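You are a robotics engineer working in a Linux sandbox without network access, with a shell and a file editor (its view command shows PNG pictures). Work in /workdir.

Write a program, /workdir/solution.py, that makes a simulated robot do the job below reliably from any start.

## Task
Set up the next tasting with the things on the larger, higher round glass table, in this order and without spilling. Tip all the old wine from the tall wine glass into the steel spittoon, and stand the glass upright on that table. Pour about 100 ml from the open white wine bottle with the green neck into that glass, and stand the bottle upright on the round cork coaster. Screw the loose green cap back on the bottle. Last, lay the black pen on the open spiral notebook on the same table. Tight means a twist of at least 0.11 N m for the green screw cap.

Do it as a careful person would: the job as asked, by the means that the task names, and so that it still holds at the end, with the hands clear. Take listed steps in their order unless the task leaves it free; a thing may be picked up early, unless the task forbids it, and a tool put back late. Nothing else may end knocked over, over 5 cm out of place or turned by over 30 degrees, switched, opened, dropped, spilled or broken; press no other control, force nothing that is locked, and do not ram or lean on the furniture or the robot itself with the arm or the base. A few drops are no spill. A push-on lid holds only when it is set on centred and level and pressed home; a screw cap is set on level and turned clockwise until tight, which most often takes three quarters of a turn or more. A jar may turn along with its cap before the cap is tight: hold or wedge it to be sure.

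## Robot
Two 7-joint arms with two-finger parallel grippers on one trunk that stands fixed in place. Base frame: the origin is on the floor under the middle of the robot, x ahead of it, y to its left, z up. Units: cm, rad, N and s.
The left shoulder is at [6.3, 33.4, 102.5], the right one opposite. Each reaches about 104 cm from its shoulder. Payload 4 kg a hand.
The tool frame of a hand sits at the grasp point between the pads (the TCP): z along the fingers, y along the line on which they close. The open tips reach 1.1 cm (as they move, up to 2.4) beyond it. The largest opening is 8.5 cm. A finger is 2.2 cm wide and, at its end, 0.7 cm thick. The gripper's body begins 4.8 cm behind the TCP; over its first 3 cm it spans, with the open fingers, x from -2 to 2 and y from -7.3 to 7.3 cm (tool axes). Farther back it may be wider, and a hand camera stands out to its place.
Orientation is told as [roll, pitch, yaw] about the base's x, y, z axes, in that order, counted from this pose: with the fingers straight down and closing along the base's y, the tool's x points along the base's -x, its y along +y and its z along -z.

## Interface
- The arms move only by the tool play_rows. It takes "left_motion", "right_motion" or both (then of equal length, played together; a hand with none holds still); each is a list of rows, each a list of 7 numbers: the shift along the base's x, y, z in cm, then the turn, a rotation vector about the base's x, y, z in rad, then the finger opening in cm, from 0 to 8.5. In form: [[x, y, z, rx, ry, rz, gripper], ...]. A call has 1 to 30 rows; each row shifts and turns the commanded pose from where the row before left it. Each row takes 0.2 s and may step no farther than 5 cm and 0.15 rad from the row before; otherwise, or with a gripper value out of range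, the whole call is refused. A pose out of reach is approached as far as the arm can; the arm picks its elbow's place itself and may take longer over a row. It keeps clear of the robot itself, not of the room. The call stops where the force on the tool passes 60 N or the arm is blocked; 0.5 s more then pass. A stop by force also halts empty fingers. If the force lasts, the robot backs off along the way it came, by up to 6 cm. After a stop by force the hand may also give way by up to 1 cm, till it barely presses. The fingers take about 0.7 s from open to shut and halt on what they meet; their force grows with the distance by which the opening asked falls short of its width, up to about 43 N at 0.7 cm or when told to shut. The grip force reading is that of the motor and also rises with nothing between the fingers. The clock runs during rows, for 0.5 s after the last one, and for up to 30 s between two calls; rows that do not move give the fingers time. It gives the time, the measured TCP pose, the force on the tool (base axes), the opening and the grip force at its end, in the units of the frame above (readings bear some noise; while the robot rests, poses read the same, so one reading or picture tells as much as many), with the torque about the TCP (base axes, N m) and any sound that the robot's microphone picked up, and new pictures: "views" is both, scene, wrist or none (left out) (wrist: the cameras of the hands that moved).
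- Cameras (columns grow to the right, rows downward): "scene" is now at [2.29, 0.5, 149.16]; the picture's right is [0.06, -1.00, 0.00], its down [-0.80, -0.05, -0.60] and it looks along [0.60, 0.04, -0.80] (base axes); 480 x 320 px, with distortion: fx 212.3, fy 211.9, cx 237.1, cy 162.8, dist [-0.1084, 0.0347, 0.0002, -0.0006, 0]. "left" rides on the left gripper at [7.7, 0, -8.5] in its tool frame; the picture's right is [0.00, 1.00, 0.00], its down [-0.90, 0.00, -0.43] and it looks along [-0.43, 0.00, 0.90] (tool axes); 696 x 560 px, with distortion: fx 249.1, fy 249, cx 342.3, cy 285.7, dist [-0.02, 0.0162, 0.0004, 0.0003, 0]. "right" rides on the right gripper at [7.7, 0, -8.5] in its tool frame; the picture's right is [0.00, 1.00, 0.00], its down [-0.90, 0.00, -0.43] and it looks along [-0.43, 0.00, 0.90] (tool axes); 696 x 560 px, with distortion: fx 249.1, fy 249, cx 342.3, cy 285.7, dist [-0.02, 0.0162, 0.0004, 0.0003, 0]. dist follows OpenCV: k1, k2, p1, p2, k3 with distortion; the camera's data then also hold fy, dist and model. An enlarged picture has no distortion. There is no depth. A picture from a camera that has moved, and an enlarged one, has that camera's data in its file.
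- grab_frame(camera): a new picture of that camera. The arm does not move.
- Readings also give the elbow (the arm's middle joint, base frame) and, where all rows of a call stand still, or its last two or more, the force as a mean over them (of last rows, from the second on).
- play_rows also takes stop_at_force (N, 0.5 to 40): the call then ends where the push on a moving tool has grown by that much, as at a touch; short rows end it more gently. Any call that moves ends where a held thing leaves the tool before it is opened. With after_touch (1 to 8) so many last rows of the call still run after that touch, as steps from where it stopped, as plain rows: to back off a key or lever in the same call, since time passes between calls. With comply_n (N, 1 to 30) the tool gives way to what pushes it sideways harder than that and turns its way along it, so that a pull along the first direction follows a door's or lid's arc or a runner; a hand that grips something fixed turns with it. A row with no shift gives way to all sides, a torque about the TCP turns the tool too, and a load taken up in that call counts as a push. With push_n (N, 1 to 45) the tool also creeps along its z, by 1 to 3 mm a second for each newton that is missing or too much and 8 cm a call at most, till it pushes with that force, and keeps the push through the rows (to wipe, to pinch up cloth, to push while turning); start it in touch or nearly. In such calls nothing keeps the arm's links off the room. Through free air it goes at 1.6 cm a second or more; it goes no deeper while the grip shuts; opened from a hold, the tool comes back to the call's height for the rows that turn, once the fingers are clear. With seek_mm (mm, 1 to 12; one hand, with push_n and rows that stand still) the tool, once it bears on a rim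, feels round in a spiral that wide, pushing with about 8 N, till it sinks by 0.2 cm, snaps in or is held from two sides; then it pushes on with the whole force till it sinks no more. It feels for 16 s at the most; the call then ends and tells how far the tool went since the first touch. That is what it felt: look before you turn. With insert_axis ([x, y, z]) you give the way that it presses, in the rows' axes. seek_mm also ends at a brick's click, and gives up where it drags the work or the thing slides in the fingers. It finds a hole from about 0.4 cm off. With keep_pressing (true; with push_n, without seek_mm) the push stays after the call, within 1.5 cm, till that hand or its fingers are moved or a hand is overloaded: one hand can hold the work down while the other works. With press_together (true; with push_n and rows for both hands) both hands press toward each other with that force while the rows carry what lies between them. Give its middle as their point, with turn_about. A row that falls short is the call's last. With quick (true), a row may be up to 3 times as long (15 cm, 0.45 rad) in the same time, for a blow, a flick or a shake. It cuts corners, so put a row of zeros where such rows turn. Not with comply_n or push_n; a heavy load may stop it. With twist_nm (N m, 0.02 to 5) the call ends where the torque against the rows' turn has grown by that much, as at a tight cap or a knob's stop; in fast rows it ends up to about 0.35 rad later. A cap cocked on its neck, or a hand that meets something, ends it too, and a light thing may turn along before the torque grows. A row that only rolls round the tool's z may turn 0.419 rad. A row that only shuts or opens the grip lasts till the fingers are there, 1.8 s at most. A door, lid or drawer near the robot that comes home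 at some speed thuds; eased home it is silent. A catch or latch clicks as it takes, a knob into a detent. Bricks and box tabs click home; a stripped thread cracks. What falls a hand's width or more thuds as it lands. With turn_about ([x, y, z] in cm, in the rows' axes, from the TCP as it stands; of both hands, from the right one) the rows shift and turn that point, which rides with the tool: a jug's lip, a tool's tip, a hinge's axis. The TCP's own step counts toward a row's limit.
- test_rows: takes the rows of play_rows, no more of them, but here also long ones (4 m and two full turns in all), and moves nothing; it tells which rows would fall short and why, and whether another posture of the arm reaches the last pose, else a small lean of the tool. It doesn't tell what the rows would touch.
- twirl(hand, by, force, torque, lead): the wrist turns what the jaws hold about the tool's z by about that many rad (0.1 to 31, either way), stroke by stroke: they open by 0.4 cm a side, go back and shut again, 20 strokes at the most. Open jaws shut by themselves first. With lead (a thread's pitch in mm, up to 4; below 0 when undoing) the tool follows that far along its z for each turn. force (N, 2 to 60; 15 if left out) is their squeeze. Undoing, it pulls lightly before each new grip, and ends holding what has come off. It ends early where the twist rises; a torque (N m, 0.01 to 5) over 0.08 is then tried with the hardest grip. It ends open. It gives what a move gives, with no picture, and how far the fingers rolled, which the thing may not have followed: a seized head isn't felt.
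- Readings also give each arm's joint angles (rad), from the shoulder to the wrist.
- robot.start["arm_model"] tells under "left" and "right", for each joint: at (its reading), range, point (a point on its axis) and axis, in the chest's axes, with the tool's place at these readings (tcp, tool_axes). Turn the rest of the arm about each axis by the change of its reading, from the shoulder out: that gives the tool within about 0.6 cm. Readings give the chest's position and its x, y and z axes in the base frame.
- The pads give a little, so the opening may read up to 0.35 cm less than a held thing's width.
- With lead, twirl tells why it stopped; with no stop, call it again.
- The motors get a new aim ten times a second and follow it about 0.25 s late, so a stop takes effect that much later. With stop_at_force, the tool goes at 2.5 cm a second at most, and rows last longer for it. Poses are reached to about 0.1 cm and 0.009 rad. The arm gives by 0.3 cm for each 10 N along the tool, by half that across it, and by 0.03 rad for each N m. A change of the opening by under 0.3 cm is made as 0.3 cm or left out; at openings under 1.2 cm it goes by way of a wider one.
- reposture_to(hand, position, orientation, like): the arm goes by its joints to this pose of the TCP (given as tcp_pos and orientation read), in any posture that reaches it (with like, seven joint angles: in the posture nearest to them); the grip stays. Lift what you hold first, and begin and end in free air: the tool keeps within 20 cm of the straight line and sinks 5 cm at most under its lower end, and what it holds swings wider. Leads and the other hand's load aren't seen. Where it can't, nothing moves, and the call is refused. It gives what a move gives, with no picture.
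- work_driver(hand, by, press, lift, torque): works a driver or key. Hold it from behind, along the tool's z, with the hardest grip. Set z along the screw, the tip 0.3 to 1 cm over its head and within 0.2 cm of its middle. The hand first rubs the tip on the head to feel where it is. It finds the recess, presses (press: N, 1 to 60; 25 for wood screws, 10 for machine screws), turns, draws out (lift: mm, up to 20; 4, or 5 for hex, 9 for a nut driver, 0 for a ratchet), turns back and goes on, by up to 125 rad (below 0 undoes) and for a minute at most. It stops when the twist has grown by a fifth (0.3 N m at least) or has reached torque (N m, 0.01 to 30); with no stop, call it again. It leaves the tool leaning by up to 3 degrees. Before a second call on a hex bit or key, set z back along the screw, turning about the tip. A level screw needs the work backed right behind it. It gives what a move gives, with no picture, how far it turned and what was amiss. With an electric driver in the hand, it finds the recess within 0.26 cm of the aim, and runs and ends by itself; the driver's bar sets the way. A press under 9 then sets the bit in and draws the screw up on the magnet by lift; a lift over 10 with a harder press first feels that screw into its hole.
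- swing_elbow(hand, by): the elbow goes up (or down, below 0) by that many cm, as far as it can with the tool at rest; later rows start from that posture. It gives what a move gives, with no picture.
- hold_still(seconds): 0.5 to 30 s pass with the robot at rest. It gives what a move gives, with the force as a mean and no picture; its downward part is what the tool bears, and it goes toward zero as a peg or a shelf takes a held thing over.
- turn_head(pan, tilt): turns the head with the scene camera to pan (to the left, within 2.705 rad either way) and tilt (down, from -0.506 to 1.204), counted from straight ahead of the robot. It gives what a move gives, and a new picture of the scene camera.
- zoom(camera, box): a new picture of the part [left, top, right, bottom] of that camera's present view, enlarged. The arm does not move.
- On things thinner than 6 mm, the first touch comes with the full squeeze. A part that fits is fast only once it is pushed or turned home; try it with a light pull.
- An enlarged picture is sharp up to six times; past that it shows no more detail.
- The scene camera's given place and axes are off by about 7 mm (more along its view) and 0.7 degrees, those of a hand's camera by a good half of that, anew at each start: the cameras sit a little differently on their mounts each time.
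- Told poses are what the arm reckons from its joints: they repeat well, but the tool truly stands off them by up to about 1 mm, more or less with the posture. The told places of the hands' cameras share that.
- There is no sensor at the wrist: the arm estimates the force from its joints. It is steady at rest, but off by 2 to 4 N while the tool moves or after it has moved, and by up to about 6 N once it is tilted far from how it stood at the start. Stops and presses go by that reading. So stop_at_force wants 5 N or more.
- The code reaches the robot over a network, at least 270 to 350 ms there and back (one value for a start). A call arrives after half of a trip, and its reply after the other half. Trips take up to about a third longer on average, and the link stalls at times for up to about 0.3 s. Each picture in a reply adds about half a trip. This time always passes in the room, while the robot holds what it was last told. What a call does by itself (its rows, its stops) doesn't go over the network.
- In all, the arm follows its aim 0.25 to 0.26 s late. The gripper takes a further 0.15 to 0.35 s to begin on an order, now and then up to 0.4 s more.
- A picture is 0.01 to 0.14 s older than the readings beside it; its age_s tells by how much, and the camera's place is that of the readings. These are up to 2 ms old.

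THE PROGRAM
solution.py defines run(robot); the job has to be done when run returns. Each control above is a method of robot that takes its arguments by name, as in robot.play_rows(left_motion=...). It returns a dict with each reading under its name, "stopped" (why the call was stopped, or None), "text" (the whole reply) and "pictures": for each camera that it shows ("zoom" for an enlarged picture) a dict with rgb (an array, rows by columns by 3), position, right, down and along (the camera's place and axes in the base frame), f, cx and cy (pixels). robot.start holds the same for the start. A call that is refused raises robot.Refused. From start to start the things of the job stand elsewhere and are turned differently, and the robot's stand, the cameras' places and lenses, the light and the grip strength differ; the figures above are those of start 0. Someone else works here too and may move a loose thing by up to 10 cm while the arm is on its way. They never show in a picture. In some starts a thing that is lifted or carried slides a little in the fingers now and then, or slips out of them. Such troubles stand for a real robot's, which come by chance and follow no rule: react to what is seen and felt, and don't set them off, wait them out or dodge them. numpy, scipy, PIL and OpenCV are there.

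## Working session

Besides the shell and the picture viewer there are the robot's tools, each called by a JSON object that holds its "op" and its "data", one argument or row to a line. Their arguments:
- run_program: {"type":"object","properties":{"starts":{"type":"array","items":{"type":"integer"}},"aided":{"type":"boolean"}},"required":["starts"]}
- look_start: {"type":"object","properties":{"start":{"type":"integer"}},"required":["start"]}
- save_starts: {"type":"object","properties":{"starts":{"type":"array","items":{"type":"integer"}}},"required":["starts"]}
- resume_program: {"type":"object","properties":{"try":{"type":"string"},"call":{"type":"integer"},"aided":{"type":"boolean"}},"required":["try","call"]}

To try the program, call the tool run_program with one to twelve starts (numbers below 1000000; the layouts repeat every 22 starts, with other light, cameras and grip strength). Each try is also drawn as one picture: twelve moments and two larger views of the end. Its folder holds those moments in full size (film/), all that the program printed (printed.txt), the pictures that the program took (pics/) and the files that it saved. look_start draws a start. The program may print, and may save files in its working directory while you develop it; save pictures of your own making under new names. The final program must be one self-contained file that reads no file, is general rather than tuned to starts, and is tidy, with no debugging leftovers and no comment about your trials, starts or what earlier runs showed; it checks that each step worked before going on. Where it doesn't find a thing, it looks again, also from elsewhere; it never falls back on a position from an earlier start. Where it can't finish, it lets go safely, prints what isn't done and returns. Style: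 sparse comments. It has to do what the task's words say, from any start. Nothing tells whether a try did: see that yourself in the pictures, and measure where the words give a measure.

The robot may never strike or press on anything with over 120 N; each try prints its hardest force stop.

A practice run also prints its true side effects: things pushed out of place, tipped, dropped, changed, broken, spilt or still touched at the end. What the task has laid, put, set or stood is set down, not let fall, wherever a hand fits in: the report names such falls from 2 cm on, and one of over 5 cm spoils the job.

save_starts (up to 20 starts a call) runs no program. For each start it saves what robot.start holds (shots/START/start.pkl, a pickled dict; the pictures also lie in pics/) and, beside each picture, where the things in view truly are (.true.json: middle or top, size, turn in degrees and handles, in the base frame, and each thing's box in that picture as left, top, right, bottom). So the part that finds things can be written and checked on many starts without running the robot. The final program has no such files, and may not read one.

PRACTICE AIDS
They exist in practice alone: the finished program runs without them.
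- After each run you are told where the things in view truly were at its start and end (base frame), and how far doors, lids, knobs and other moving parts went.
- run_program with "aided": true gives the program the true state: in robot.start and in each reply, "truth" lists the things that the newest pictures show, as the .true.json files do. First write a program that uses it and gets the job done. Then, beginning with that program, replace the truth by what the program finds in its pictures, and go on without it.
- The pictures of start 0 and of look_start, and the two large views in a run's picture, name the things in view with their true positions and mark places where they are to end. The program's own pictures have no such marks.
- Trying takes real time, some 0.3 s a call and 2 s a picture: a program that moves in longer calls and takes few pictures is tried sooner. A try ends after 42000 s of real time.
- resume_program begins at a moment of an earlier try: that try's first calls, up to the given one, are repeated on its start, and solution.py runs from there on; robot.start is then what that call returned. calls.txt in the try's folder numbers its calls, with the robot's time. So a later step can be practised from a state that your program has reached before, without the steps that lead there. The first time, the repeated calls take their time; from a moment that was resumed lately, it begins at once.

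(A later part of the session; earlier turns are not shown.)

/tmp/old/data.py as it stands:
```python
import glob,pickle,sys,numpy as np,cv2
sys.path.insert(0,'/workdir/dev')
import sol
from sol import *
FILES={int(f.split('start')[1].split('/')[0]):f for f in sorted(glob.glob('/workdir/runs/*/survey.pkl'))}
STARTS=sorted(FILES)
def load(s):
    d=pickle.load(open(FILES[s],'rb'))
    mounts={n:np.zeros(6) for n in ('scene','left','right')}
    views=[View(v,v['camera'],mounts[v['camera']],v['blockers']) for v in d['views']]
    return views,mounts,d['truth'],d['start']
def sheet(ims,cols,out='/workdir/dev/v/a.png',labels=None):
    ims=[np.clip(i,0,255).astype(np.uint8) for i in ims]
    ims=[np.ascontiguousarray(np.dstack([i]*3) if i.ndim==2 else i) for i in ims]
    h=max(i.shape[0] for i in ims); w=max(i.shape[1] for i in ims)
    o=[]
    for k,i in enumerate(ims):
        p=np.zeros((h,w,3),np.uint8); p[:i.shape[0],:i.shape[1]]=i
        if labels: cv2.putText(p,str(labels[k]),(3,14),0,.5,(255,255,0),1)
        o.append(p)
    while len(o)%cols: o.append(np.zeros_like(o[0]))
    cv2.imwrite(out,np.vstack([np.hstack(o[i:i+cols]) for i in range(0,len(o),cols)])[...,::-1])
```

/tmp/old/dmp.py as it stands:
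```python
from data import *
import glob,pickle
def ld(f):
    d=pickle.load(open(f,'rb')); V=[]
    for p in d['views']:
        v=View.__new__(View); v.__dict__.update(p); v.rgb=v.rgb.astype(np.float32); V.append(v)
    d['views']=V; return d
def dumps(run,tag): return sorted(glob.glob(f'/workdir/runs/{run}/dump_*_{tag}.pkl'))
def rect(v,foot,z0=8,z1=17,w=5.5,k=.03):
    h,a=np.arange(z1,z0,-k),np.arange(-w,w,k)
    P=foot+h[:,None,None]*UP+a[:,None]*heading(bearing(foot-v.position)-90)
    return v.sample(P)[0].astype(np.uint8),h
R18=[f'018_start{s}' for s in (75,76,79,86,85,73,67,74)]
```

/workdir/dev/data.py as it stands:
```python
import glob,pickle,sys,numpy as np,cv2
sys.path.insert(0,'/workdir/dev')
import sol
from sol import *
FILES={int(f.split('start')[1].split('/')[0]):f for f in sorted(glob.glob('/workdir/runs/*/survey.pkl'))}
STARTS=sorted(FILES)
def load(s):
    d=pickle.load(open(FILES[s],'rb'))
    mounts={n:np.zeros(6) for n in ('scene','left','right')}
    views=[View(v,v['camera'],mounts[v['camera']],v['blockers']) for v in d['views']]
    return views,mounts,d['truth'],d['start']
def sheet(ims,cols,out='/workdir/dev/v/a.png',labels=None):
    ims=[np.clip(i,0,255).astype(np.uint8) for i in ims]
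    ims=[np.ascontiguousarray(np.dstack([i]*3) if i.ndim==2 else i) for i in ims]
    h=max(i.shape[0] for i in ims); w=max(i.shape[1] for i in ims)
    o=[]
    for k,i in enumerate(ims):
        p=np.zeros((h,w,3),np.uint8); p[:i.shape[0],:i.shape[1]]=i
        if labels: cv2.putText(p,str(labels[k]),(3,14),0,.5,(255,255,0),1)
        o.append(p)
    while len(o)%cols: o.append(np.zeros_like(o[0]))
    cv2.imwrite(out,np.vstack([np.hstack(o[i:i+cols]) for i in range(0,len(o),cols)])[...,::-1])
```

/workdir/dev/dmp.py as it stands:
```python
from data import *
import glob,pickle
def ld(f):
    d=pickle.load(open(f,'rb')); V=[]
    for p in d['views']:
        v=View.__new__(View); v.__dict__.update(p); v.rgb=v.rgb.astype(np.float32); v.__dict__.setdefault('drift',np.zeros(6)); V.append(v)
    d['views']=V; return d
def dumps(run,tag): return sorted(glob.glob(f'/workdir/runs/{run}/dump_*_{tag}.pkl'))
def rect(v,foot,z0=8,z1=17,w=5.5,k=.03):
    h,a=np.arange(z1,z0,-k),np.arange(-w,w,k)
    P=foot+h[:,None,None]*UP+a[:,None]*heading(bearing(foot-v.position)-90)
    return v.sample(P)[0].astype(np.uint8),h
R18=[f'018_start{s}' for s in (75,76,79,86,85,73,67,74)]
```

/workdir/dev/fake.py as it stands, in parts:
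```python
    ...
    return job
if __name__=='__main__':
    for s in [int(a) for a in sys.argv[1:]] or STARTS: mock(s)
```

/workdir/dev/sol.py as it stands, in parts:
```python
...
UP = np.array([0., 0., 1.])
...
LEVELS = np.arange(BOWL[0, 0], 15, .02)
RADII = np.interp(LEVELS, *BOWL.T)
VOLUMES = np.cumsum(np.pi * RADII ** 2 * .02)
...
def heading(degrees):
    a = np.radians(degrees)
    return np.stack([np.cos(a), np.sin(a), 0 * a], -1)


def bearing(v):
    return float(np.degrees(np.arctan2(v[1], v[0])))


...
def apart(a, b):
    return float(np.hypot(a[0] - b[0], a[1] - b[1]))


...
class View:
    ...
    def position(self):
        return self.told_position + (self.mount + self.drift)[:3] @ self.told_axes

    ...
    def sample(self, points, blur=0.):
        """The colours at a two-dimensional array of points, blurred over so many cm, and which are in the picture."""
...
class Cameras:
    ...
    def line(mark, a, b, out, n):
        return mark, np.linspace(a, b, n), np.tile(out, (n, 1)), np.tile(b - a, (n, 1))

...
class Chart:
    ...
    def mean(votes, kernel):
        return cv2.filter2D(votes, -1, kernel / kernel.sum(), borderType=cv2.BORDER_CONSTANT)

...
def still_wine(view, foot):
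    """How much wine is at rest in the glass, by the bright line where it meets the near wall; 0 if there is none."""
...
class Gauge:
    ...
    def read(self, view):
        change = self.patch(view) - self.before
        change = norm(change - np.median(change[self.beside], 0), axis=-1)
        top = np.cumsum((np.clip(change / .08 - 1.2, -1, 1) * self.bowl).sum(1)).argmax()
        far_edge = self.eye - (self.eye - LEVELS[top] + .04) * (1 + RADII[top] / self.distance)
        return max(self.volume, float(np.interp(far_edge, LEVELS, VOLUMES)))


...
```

View /workdir/runs/025_start129/film.png

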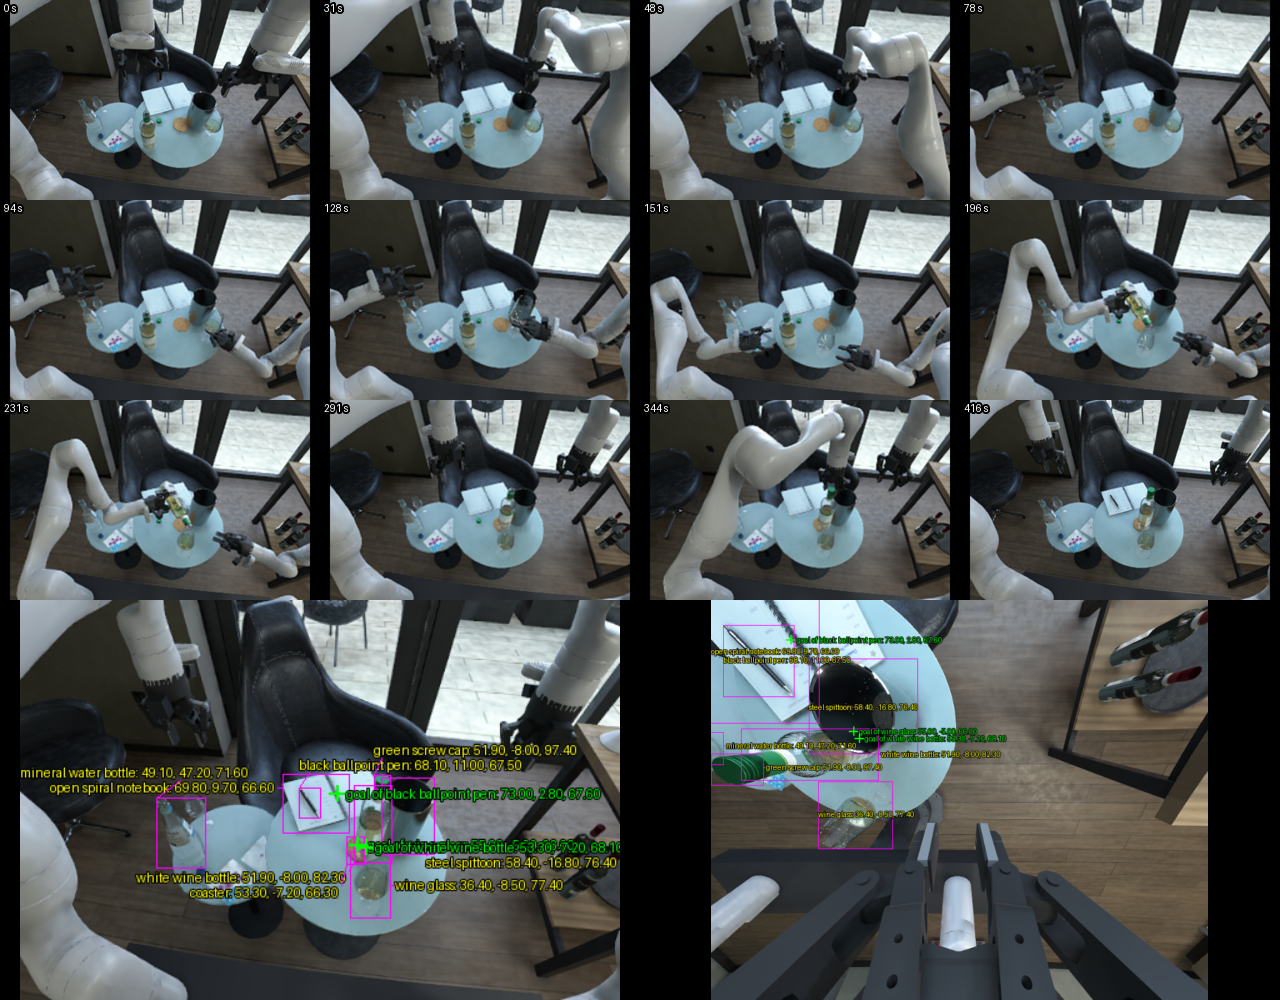

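```bash
cd /workdir/dev; cat > g9.py <<'E'
from dmp import *
ims=[];lab=[]
for s in (110,111,129,130):
    F=dumps(f'025_start{s}','side')
    for f in F[-7:]:
        d=ld(f); v=d['views'][0]; foot=d['places']['glass'][:3,3]
        im,h=rect(v,foot,9,17,5.2,.035); im=im.copy()
        D=apart(v.position,foot); e=v.position[2]-66
        for vol in (50,80,100,120):
            L=np.interp(vol,VOLUMES,LEVELS); r=np.interp(L,LEVELS,RADII); z=e-(e-L)*D/(D-r); y=int((17-z)/.035)
            cv2.line(im,(140,y),(156,y),(255,0,0) if vol==100 else (0,255,255),1)
        ims.append(im); lab.append(f'{s} t{d["t"]:.1f} {still_wine(v,foot):.0f}')
sheet(ims,7,labels=lab)
E
python3 g9.py; grep -A12 "begin left a place for the bottle" ../runs/025_start129/log.txt | cut -c1-200 | grep -v zoom
```

```text
# begin left a place for the bottle 24
172 grab_frame cpu 0.0 wall 9.1 t 241.9  {'camera': 'left'}
173 grab_frame cpu 0.0 wall 9.4 t 241.9  {'camera': 'right'}
# watch {} lost set() err {'glass': [-0.0, 0.02], 'spittoon': [0.3, -0.02], 'coaster': [0.11, -0.19], 'pen': [-0.23, 0.96], 'cap': [0.08, -0.07]}
175 play_rows cpu 0.0 wall 17.8 t 245.2 left rows 1 p [52.15,-8.05,82.18] o [1.0,1.57,2.99] f [2.6,-0.7,-9.1] m [-0.11,0.04,-0.22] g 7.17 q [-0.1,1.47,-0.59,1.97,0.99,-1.17,0.52] {}
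176 play_rows cpu 0.0 wall 54.1 t 249.1 left rows 20 p [52.1,-8.13,78.67] o [-1.24,1.57,0.76] f [3.0,-1.4,-3.7] m [0.03,0.05,-0.3] g 7.17 q [-0.08,1.55,-0.55,1.9,1.03,-1.2,0.51] {'stop_at_force': 7} S
177 play_rows cpu 0.0 wall 23.9 t 251.0 left rows 1 p [52.11,-8.13,78.69] o [-1.56,1.57,0.43] f [3.0,-1.2,-0.4] m [-0.16,0.04,-0.33] g 8.53 q [-0.08,1.55,-0.55,1.9,1.03,-1.2,0.51] {}
178 play_rows cpu 0.0 wall 28.5 t 253.0 left rows 6 p [48.43,0.1,78.67] o [-0.87,1.57,1.12] f [3.1,-0.7,0.0] m [-0.06,0.0,-0.33] g 8.53 q [-0.25,1.55,-0.44,2.06,1.19,-1.27,0.57] {}
```

View /workdir/dev/v/a.png

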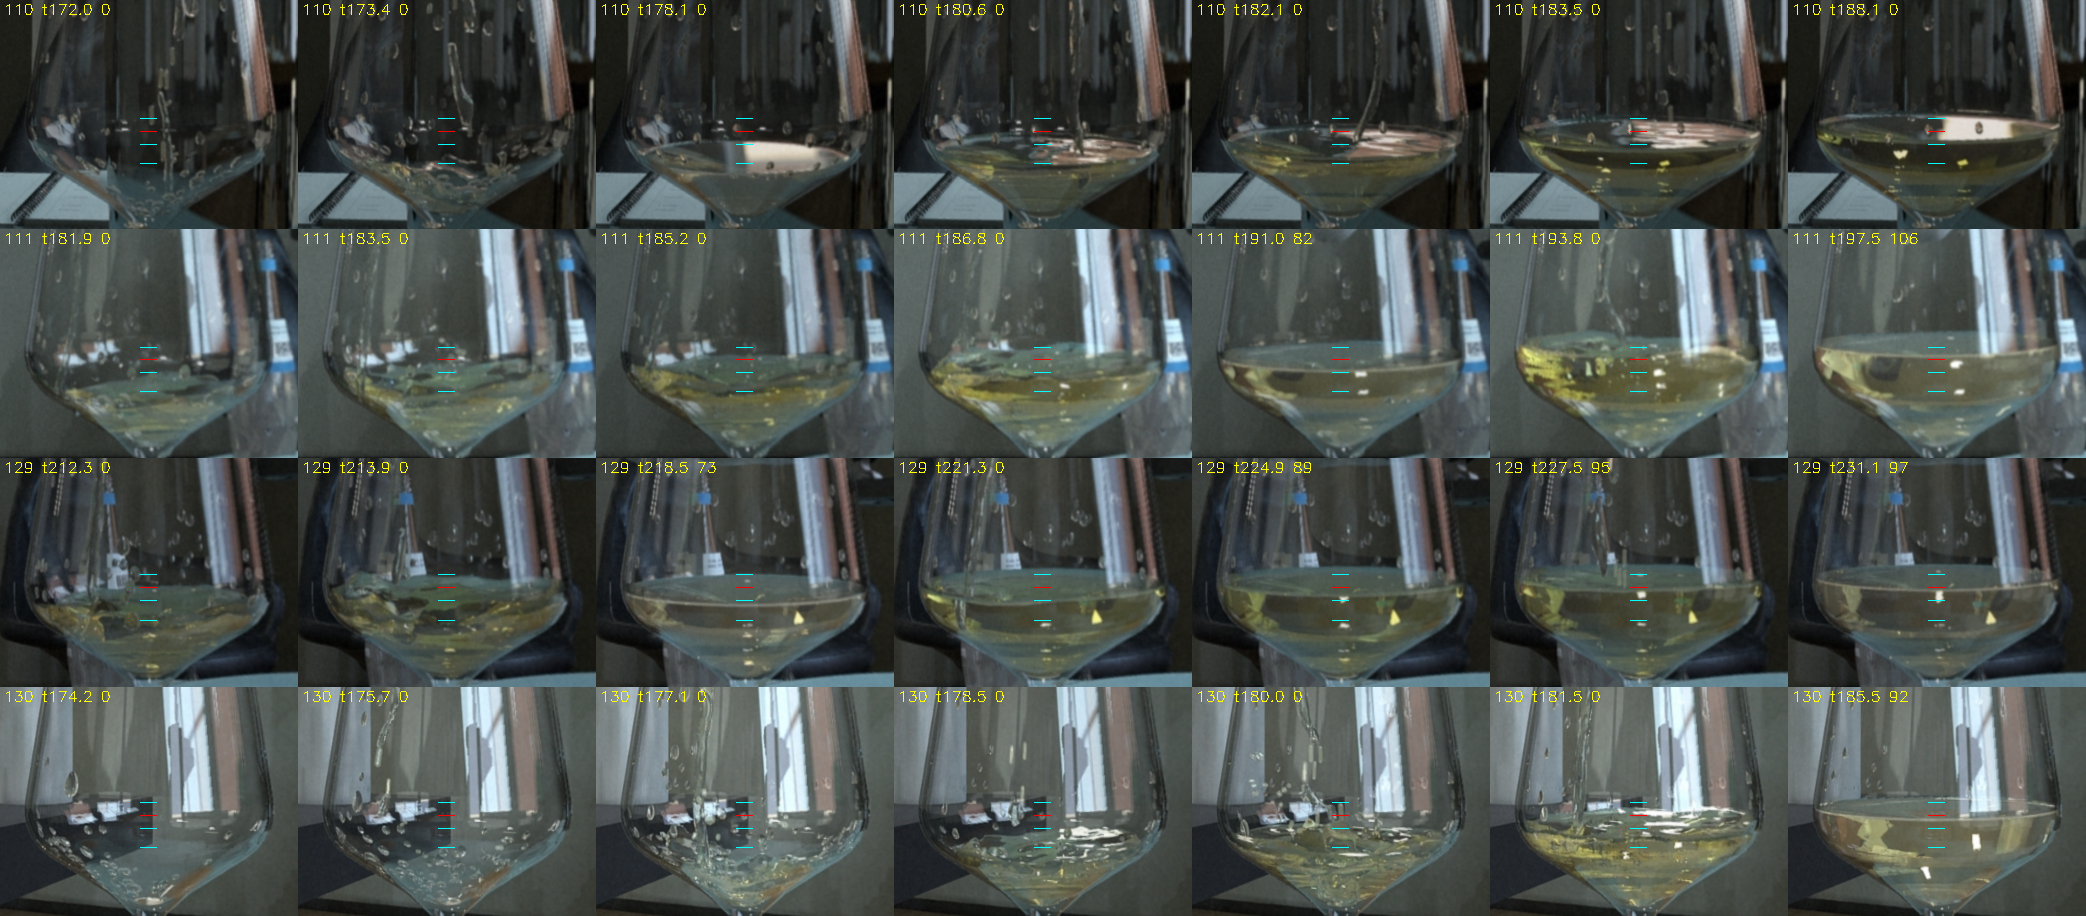

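```bash
cd /workdir/dev; cat > g10.py <<'E'
from dmp import *
import re
def profiles(v,foot):
    out={}
    for name,side,span in (('near',0,58),('far',180,66)):
        facing=heading(bearing(v.position-foot)+side+np.arange(-span,span+1,2))
        c=np.log(v.sample(foot+LEVELS[:,None,None]*UP+RADII[:,None,None]*facing)[0]+25); l=c[...,:2].mean(-1)
        out[name+'_ridge']=np.minimum(l[5:-5]-l[:-10],l[5:-5]-l[10:]).clip(-.1,.1).mean(1)
        out[name+'_edge']=norm(c[3:-7]-c[7:-3],axis=-1).clip(0,.15).mean(1)
    return out
def frames():
    for run in R18+[f'025_start{s}' for s in (110,111,129,130)]:
        F=dumps(run,'side'); D=[ld(f) for f in F]
        for i,d in enumerate(D):
            if i==len(D)-1 or (run.startswith('025') and i and d['t']-D[i-1]['t']>3.3 and i>5): yield run,d,D[0]
if __name__=='__main__':
    ims=[];lab=[]
    for run,d,d0 in frames():
        v=d['views'][0]; foot=d['places']['glass'][:3,3]; P=profiles(v,foot); P0=profiles(d0['views'][0],foot); Vv=VOLUMES[5:-5]
        im=np.full((200,400,3),255,np.uint8)
        for k,col in (('near_ridge',(255,0,0)),('near_edge',(0,150,0)),('far_edge',(0,0,255))):
            cv2.polylines(im,[np.column_stack([Vv*2.5,160-P[k]*1100]).astype(np.int32)],False,col)
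        for x in (50,100,150): cv2.line(im,(int(x*2.5),170),(int(x*2.5),200),(0,0,0))
        cv2.line(im,(0,160),(400,160),(150,150,150)); cv2.putText(im,f'{run[4:]} {d["t"]:.0f} {still_wine(v,foot):.0f}',(3,14),0,.5,(0,0,0))
        ims.append(im)
    sheet(ims,5)
E
python3 g10.py
```

```text
(no output)
```

View /workdir/dev/v/a.png

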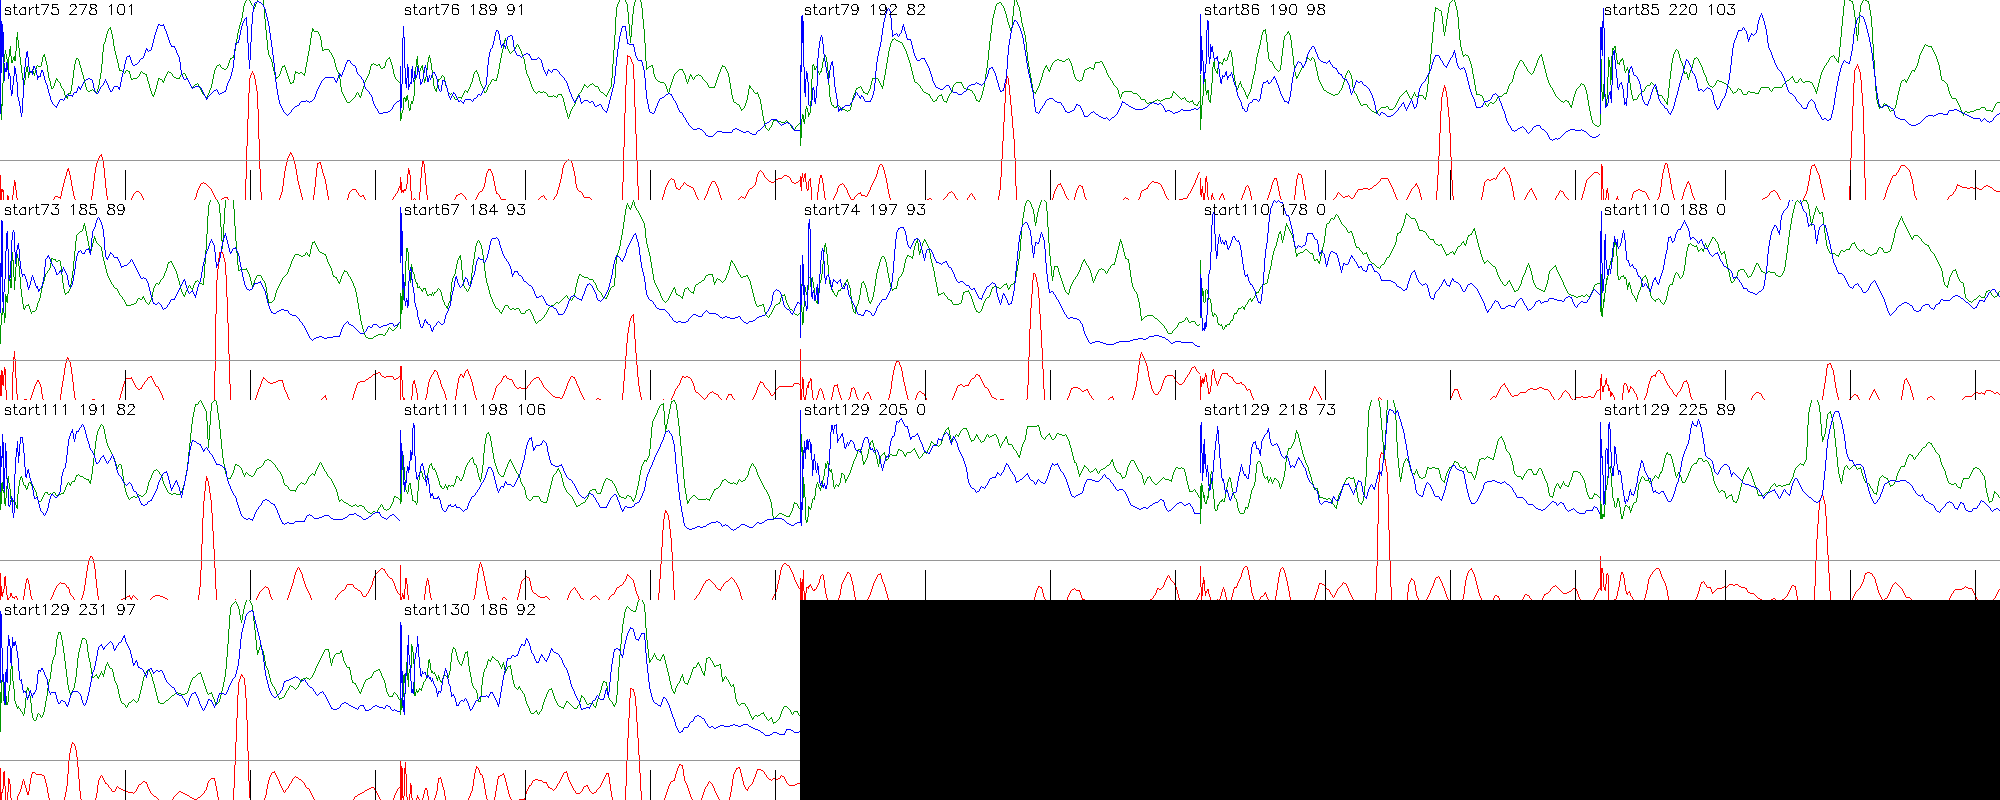

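```bash
cd /workdir && wc -l dev/src/*.py && cat dev/build.sh && ls runs
```

```text
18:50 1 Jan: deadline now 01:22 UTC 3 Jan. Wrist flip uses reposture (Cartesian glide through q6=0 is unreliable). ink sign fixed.
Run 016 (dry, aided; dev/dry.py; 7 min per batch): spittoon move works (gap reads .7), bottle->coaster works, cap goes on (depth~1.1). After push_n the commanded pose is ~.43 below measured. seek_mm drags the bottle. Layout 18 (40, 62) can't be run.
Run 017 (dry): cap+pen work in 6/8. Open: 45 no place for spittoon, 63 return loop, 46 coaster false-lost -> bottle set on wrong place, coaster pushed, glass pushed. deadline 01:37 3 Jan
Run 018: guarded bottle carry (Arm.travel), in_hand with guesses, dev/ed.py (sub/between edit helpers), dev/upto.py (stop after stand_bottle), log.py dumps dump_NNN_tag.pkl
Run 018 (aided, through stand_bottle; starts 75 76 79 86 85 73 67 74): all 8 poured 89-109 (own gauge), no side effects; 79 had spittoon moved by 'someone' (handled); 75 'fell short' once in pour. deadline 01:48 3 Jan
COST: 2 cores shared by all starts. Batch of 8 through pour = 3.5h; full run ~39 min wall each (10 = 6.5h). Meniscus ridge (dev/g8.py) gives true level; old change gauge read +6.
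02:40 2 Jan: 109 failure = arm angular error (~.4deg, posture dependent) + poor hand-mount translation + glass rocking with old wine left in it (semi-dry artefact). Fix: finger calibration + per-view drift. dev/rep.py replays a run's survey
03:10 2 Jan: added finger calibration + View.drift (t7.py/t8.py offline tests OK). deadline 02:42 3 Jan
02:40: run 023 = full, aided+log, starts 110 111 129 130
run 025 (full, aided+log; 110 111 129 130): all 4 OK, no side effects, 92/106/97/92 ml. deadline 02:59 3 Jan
  312 dev/src/10_head.py
  367 dev/src/20_arm.py
  137 dev/src/30_view.py
  228 dev/src/35_fit.py
  230 dev/src/40_scene.py
  167 dev/src/50_steps.py
  283 dev/src/60_job.py
  266 dev/src/70_finish.py
 1990 total
#!/bin/bash
# usage: build.sh [extra files appended]
cd /workdir; python3 - "$@" <<'P'
import glob,sys
parts=[open(f).read().strip('\n') for f in sorted(glob.glob('dev/src/*.py'))]
parts=[('\n\n\n'.join(parts)).replace('\n\n\n    def ','\n\n    def ')]
open('dev/sol.py','w').write('\n\n\n'.join(parts)+'\n')
parts+=[open(f).read().strip('\n') for f in sys.argv[1:]]
open('solution.py','w').write('\n\n\n'.join(parts)+'\n')
P
002_start1
004_start0
005_start0
006_start0
007_start0
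008_start0
009_start0
010_start0
011_start22
011_start23
012_start24
012_start25
012_start26
012_start27
012_start28
012_start29
012_start30
012_start31
012_start32
012_start33
013_start34
013_start35
013_start36
013_start37
013_start38
013_start39
013_start41
013_start42
013_start43
014_start44
015_start44
015_start48
016_start45
016_start46
016_start51
016_start58
016_start63
016_start64
016_start65
017_start45
017_start46
017_start47
017_start51
017_start58
017_start63
017_start64
017_start65
018_start67
018_start73
018_start74
018_start75
018_start76
018_start79
018_start85
018_start86
019_start22
019_start23
019_start24
019_start25
019_start29
019_start34
019_start36
019_start41
020_start22
020_start26
020_start27
020_start30
021_start22
021_start26
021_start27
021_start30
022_start108
022_start109
022_start89
022_start98
025_start110
025_start111
025_start129
025_start130
```

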